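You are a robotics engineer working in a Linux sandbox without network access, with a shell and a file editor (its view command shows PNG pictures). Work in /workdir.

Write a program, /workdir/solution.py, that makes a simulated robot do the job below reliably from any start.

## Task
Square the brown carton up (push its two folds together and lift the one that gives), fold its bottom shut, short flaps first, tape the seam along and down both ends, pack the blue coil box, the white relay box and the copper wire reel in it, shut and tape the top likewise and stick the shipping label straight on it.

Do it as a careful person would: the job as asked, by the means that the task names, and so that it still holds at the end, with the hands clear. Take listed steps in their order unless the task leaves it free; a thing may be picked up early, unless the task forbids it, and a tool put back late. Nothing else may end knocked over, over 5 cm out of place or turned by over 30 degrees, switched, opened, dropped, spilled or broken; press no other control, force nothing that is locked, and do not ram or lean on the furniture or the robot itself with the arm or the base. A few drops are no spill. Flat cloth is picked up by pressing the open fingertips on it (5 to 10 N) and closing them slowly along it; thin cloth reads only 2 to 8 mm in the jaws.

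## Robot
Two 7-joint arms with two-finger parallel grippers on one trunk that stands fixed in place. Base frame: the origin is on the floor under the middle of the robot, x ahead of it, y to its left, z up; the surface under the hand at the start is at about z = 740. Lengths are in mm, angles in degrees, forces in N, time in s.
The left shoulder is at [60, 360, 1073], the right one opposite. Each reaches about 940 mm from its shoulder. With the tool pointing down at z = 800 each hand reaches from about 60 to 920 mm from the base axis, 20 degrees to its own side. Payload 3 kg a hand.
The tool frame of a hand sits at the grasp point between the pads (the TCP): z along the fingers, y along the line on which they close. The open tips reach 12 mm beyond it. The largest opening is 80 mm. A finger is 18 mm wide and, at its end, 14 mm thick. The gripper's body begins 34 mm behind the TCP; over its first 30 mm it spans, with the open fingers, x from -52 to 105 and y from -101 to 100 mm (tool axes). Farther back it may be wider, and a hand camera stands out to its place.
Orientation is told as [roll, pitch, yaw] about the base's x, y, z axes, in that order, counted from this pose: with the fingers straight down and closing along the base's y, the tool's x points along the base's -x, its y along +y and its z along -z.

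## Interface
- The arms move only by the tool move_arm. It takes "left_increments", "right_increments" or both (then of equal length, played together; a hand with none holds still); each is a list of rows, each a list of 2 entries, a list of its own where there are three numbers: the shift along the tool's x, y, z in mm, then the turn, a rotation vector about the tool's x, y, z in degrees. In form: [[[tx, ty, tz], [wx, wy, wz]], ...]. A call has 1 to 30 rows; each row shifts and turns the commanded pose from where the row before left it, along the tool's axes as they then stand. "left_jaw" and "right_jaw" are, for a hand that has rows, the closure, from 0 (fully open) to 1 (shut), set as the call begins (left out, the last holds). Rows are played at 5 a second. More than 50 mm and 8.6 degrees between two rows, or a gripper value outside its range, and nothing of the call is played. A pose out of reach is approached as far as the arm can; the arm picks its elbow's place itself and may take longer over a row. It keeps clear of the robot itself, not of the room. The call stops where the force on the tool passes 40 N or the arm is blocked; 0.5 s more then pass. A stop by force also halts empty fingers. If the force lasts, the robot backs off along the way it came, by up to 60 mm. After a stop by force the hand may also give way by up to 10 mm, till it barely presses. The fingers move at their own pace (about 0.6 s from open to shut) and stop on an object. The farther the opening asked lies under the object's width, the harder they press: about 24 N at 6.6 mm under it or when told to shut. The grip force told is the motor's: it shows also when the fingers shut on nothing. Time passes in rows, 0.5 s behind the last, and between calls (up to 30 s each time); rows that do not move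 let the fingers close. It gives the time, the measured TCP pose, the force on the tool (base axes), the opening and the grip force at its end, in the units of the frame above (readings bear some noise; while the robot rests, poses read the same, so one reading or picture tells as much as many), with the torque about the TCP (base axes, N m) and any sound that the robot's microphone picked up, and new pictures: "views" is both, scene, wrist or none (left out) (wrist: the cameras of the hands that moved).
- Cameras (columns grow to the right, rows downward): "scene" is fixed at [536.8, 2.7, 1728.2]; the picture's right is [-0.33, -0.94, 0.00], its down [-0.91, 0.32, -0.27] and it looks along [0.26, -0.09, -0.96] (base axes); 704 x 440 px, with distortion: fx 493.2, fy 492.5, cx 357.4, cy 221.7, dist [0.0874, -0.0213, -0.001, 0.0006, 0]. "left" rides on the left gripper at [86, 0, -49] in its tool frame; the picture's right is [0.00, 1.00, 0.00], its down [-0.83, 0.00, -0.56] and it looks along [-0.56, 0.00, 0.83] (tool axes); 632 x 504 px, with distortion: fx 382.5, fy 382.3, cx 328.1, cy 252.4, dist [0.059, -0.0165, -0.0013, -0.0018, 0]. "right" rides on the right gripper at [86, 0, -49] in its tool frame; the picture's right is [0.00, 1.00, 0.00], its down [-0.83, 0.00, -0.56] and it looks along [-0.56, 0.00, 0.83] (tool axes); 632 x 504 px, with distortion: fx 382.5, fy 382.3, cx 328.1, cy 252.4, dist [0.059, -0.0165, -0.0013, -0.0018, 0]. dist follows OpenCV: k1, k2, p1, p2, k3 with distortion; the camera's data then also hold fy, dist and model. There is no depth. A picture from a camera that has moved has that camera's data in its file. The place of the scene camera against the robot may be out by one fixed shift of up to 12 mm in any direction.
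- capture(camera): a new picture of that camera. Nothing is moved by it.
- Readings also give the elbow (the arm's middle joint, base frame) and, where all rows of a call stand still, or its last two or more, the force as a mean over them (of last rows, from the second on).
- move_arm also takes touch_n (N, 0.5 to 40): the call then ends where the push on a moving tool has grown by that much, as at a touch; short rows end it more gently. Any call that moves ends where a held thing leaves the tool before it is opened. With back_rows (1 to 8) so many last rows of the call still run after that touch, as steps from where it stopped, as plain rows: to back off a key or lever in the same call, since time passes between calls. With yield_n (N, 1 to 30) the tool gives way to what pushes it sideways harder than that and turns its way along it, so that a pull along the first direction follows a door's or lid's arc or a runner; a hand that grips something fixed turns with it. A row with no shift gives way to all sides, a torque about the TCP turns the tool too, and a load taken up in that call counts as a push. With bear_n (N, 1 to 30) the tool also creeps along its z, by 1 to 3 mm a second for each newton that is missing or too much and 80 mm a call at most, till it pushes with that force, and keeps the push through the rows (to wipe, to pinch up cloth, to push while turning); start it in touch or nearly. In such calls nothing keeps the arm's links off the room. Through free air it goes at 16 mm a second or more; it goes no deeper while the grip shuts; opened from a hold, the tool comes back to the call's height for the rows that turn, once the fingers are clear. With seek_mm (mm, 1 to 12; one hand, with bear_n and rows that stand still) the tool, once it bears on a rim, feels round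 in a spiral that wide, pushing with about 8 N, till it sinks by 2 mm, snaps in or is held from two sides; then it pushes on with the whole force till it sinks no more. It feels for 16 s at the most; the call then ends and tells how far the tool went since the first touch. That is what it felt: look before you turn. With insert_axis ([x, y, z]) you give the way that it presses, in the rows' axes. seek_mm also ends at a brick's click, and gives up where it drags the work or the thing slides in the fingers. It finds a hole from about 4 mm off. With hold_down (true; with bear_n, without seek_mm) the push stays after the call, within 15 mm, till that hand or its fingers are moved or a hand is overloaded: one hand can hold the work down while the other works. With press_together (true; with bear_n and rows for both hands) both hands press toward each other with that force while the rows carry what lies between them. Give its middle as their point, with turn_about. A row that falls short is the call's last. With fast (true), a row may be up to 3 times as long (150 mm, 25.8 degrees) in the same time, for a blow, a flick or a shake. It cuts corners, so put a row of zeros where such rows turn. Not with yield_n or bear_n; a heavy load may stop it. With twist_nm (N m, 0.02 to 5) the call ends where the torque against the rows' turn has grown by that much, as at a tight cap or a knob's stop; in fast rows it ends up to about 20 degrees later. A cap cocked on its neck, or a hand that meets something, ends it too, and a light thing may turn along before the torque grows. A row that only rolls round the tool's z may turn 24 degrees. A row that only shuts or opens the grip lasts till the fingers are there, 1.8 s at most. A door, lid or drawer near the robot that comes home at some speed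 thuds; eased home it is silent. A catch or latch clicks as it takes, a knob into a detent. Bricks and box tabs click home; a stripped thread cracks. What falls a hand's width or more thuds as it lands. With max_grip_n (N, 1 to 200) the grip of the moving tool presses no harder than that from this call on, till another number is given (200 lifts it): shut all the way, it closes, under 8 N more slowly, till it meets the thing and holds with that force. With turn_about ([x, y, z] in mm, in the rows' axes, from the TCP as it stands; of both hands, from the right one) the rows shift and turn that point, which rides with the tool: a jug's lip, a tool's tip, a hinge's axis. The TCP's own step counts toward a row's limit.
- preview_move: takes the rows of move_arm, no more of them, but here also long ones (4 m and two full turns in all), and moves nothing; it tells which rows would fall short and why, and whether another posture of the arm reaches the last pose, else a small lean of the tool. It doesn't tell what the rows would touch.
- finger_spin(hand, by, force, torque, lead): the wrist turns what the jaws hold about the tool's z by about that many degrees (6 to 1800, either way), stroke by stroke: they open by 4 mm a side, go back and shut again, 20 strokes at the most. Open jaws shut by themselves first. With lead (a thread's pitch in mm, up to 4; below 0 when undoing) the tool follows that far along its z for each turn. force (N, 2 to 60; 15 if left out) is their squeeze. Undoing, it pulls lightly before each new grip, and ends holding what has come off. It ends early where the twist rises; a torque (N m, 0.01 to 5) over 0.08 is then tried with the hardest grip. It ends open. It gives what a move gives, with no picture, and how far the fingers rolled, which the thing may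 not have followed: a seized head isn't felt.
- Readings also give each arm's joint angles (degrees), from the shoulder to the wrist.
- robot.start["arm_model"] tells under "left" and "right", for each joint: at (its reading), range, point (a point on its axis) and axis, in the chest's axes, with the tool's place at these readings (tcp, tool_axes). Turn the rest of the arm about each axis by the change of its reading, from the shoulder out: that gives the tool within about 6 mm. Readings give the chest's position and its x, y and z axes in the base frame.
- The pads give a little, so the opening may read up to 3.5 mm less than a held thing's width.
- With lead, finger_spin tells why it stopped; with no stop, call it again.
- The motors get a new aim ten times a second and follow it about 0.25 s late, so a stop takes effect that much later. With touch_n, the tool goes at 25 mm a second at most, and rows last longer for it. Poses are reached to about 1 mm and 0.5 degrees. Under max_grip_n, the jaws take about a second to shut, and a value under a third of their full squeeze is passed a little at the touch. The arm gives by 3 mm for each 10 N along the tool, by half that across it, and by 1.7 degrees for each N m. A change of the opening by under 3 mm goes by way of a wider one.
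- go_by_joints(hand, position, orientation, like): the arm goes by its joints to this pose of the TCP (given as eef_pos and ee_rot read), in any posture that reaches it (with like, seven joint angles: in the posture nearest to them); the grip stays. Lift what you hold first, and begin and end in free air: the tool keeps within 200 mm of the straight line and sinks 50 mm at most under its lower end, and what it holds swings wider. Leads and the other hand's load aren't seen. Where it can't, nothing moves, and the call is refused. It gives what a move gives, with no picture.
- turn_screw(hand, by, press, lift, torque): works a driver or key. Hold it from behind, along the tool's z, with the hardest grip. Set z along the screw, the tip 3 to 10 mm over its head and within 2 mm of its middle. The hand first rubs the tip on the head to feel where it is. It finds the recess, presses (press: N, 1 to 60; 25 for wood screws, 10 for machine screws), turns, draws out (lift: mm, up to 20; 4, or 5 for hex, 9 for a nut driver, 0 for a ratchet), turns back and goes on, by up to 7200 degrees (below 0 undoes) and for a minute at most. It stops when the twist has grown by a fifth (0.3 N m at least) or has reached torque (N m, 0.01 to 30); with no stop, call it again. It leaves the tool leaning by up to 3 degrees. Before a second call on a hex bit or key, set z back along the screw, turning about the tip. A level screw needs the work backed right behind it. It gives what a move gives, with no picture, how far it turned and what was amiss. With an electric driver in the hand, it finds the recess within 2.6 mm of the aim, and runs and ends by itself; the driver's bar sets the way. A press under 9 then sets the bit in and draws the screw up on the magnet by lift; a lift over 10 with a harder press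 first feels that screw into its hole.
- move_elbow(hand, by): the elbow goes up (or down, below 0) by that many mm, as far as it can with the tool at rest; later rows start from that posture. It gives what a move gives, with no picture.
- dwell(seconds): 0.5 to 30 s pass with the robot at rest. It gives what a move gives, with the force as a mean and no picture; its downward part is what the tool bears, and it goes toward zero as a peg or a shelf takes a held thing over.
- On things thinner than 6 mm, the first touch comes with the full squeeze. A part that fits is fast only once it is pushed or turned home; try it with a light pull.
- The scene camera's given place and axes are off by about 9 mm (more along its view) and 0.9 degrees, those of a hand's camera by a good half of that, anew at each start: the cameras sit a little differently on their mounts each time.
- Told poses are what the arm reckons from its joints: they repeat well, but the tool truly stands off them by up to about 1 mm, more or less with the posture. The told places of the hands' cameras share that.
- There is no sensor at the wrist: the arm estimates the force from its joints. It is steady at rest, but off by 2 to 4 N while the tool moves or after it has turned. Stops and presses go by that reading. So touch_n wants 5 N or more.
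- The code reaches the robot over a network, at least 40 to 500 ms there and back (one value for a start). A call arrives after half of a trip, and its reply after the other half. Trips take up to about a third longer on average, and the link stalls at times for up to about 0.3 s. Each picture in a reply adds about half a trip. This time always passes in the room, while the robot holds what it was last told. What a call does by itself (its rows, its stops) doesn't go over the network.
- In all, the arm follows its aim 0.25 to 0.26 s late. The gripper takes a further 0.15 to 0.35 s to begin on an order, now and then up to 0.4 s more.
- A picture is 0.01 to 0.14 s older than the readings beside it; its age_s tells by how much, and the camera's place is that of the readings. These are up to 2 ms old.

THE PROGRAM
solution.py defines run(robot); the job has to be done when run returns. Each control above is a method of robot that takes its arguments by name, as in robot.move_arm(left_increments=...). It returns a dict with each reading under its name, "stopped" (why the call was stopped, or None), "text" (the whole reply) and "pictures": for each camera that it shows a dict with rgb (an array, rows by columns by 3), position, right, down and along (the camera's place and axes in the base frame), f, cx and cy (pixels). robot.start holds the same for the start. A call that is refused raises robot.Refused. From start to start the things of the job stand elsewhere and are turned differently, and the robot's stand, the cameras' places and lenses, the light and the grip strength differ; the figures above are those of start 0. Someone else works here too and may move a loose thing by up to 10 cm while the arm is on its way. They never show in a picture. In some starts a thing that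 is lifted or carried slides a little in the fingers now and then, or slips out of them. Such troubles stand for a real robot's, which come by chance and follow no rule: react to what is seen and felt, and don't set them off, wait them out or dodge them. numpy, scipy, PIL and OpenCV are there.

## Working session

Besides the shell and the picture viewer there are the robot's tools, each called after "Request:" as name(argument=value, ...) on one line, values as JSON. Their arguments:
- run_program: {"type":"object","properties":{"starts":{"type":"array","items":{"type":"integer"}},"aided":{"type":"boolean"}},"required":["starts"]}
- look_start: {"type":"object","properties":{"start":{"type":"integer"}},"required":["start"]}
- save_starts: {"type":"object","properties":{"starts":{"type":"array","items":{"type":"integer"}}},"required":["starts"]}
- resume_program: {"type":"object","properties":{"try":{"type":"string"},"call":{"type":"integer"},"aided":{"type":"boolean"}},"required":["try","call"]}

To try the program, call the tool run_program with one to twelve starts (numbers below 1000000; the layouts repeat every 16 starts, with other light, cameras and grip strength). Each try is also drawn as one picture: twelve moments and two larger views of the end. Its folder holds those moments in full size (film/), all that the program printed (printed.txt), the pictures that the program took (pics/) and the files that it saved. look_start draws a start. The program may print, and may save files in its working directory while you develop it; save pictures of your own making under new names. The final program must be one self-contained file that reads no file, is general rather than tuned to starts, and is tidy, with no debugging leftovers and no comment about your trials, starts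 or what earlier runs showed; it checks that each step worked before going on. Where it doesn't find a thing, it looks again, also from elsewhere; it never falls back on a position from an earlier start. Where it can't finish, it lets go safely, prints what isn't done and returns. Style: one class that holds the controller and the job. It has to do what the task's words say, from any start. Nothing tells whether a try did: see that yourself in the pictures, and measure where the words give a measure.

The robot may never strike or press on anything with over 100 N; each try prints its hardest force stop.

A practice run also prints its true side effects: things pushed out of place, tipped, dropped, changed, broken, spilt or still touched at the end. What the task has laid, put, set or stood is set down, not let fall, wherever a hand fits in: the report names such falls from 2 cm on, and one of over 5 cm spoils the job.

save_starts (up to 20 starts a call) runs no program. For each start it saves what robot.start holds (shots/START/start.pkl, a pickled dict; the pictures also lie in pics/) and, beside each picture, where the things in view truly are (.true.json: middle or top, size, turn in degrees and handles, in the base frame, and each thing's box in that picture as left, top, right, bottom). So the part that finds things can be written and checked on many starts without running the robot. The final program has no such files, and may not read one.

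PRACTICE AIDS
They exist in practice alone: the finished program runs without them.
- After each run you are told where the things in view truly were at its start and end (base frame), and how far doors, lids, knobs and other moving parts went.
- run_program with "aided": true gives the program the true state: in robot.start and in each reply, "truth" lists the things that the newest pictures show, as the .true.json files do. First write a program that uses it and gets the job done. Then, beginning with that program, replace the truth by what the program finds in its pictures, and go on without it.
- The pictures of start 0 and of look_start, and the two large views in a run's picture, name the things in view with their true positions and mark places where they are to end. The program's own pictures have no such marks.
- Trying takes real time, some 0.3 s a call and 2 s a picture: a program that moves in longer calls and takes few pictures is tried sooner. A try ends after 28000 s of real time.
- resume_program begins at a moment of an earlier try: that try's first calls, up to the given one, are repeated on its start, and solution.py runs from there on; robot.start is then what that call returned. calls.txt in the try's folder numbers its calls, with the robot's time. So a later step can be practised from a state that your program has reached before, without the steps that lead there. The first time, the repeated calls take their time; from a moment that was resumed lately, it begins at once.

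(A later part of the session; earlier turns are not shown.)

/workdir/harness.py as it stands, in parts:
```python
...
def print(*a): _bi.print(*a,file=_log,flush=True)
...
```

View /workdir/pics/a.png

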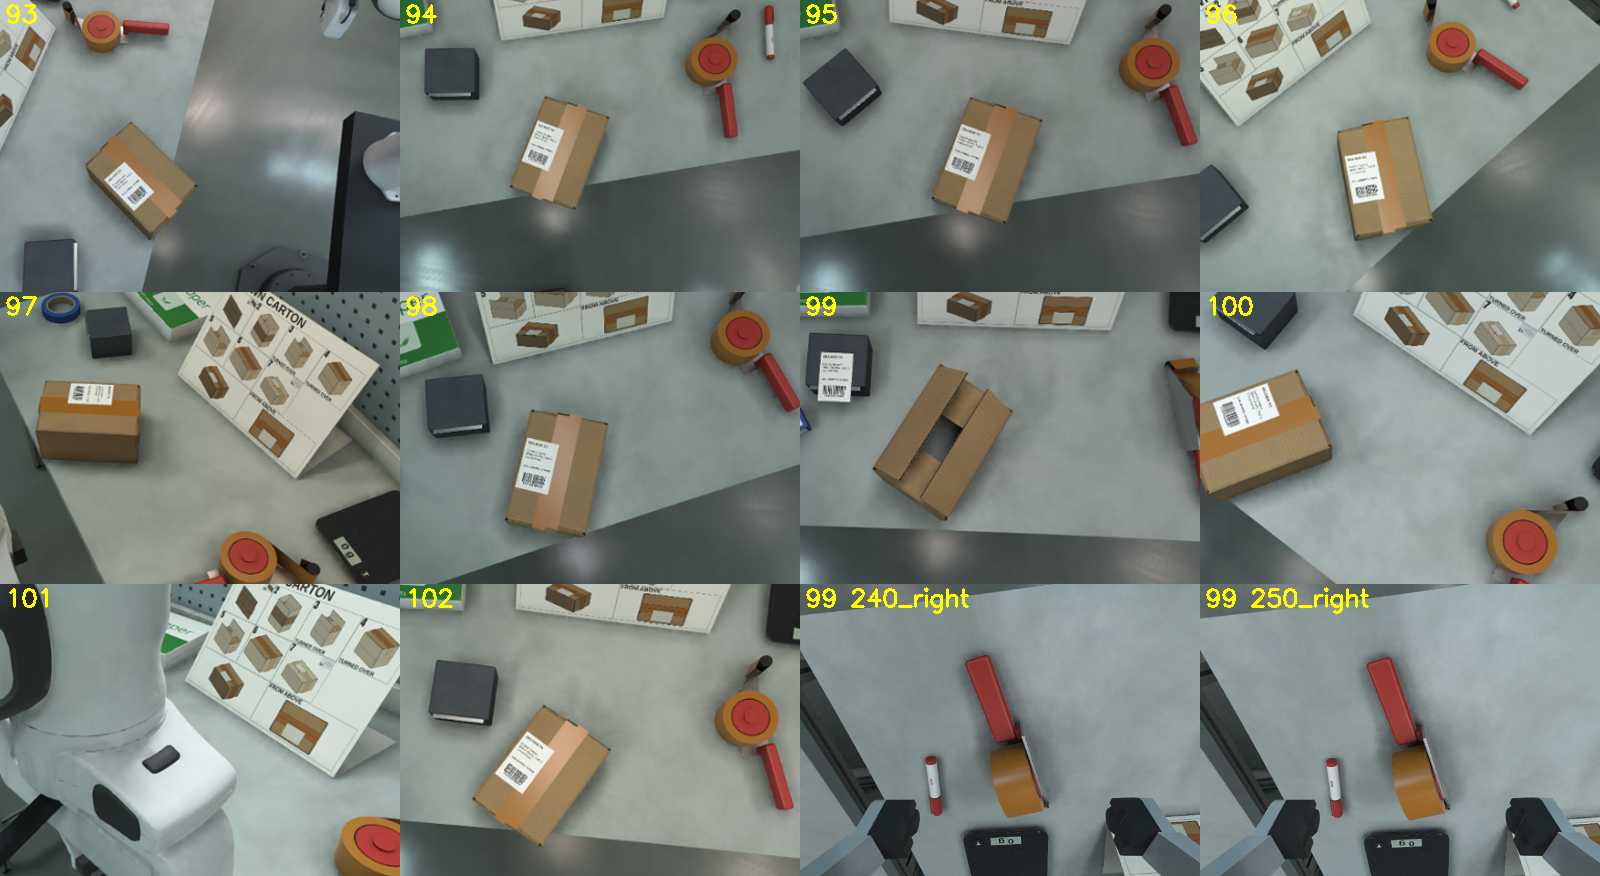

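```bash
cd /workdir; ls -la solution.py; ls runs/090_start101 | head; ls runs/090_start101/pics | tail -8; python3 -m py_compile solution.py && echo compiles
```

```text
-rw-r--r-- 1 agent agent 109188 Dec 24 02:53 solution.py
calls.txt
film
film.png
pics
printed.txt
solution.py
335_left.json
335_left.png
335_right.json
335_right.png
335_scene.json
335_scene.png
336_scene.json
336_scene.png
compiles
```

View /workdir/runs/090_start101/film.png

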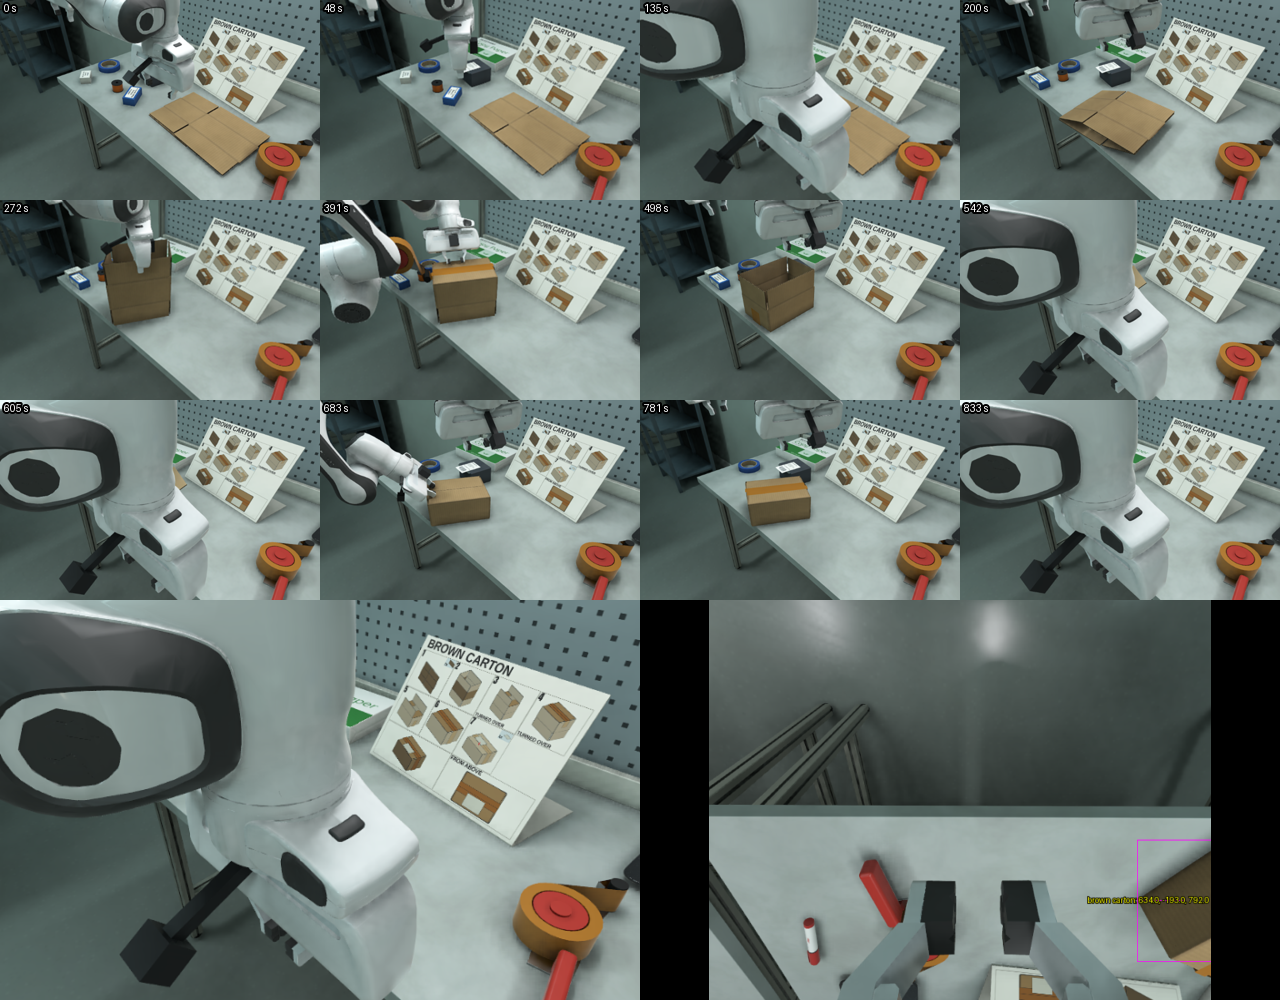

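View /workdir/runs/090_start101/pics/336_scene.png

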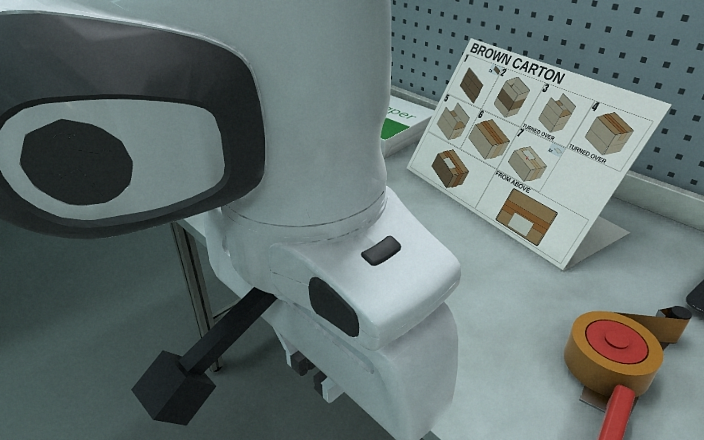

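```bash
cd /workdir; cmp solution.py runs/090_start101/solution.py && echo same; tail -15 runs/090_start101/printed.txt; echo ---; tail -8 runs/090_start99/printed.txt
```

```text
same
Trying to make room: stopped in row 3 (left hand): the held thing left the tool; the commanded pose is now the measured one
The job is done.
---
Trying to shut and tape the bottom: the tape gun isn't well in the jaws
Trying to shut and tape the bottom: the tape gun isn't well in the jaws
Trying to shut and tape the bottom: the tape gun isn't well in the jaws
Trying to shut and tape the bottom: the tape gun isn't well in the jaws
Trying to shut and tape the bottom: the tape gun isn't well in the jaws
Trying to shut and tape the bottom: the tape gun isn't well in the jaws
Trying to shut and tape the bottom: the tape gun isn't well in the jaws
Not done: shut and tape the bottom; turn it over; pack the blue coil box; pack the white relay box; pack the copper wire reel; shut and tape the top; stick the label on
```

```bash
cd /workdir; python3 -c "
from PIL import Image
import glob
fs=sorted(glob.glob('runs/090_start101/pics/*_left.png')+glob.glob('runs/090_start101/pics/*_right.png'))[-4:]
print(fs)
m=Image.new('RGB',(1264,1008))
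for i,f in enumerate(fs): m.paste(Image.open(f).convert('RGB'),((i%2)*632,(i//2)*504))
m.save('/tmp/end101.png')"
```

```text
['runs/090_start101/pics/333_left.png', 'runs/090_start101/pics/333_right.png', 'runs/090_start101/pics/335_left.png', 'runs/090_start101/pics/335_right.png']
```

View /tmp/end101.png

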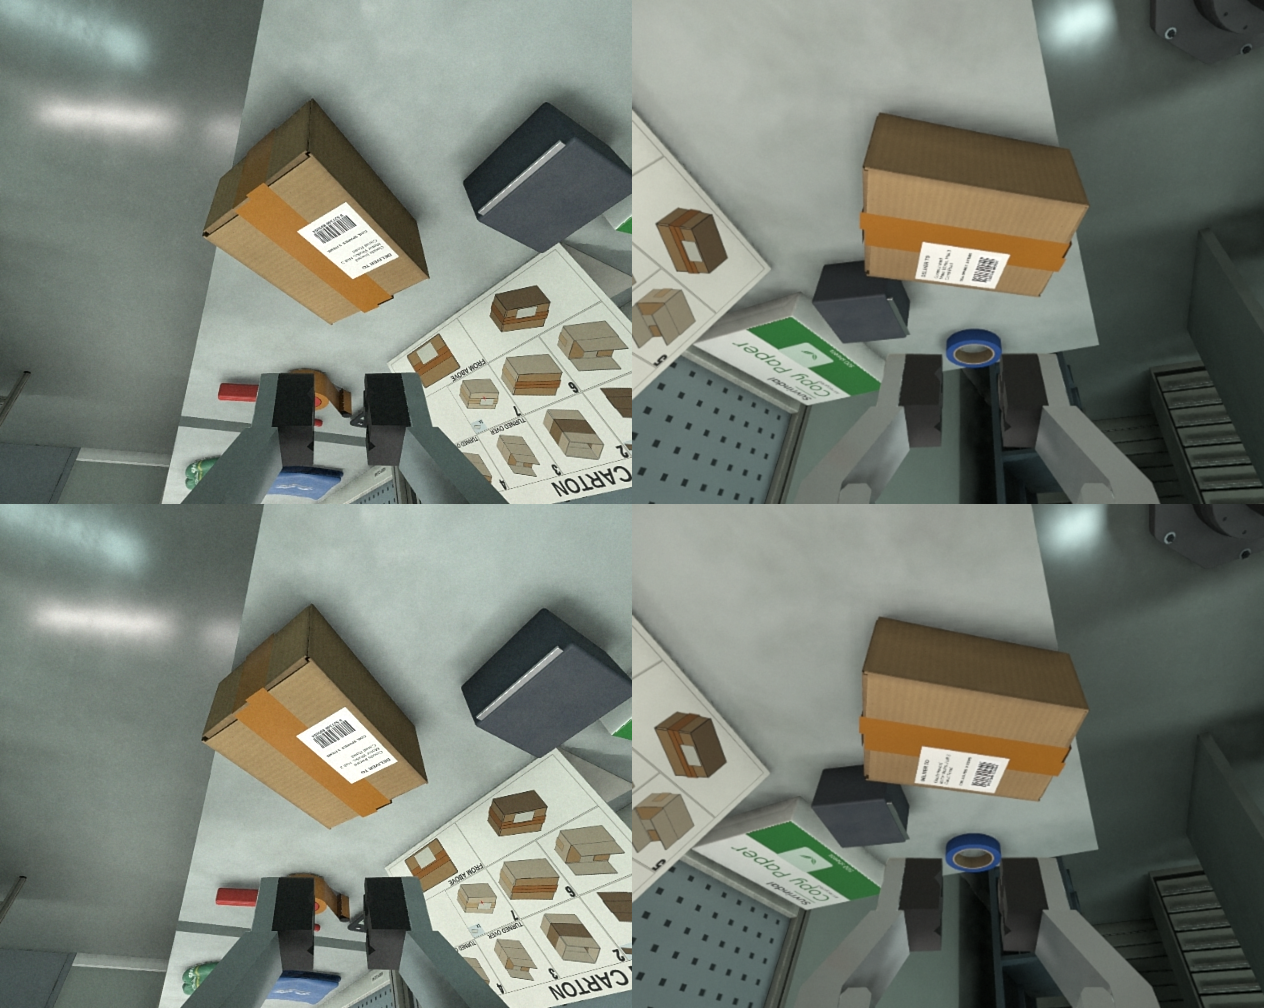

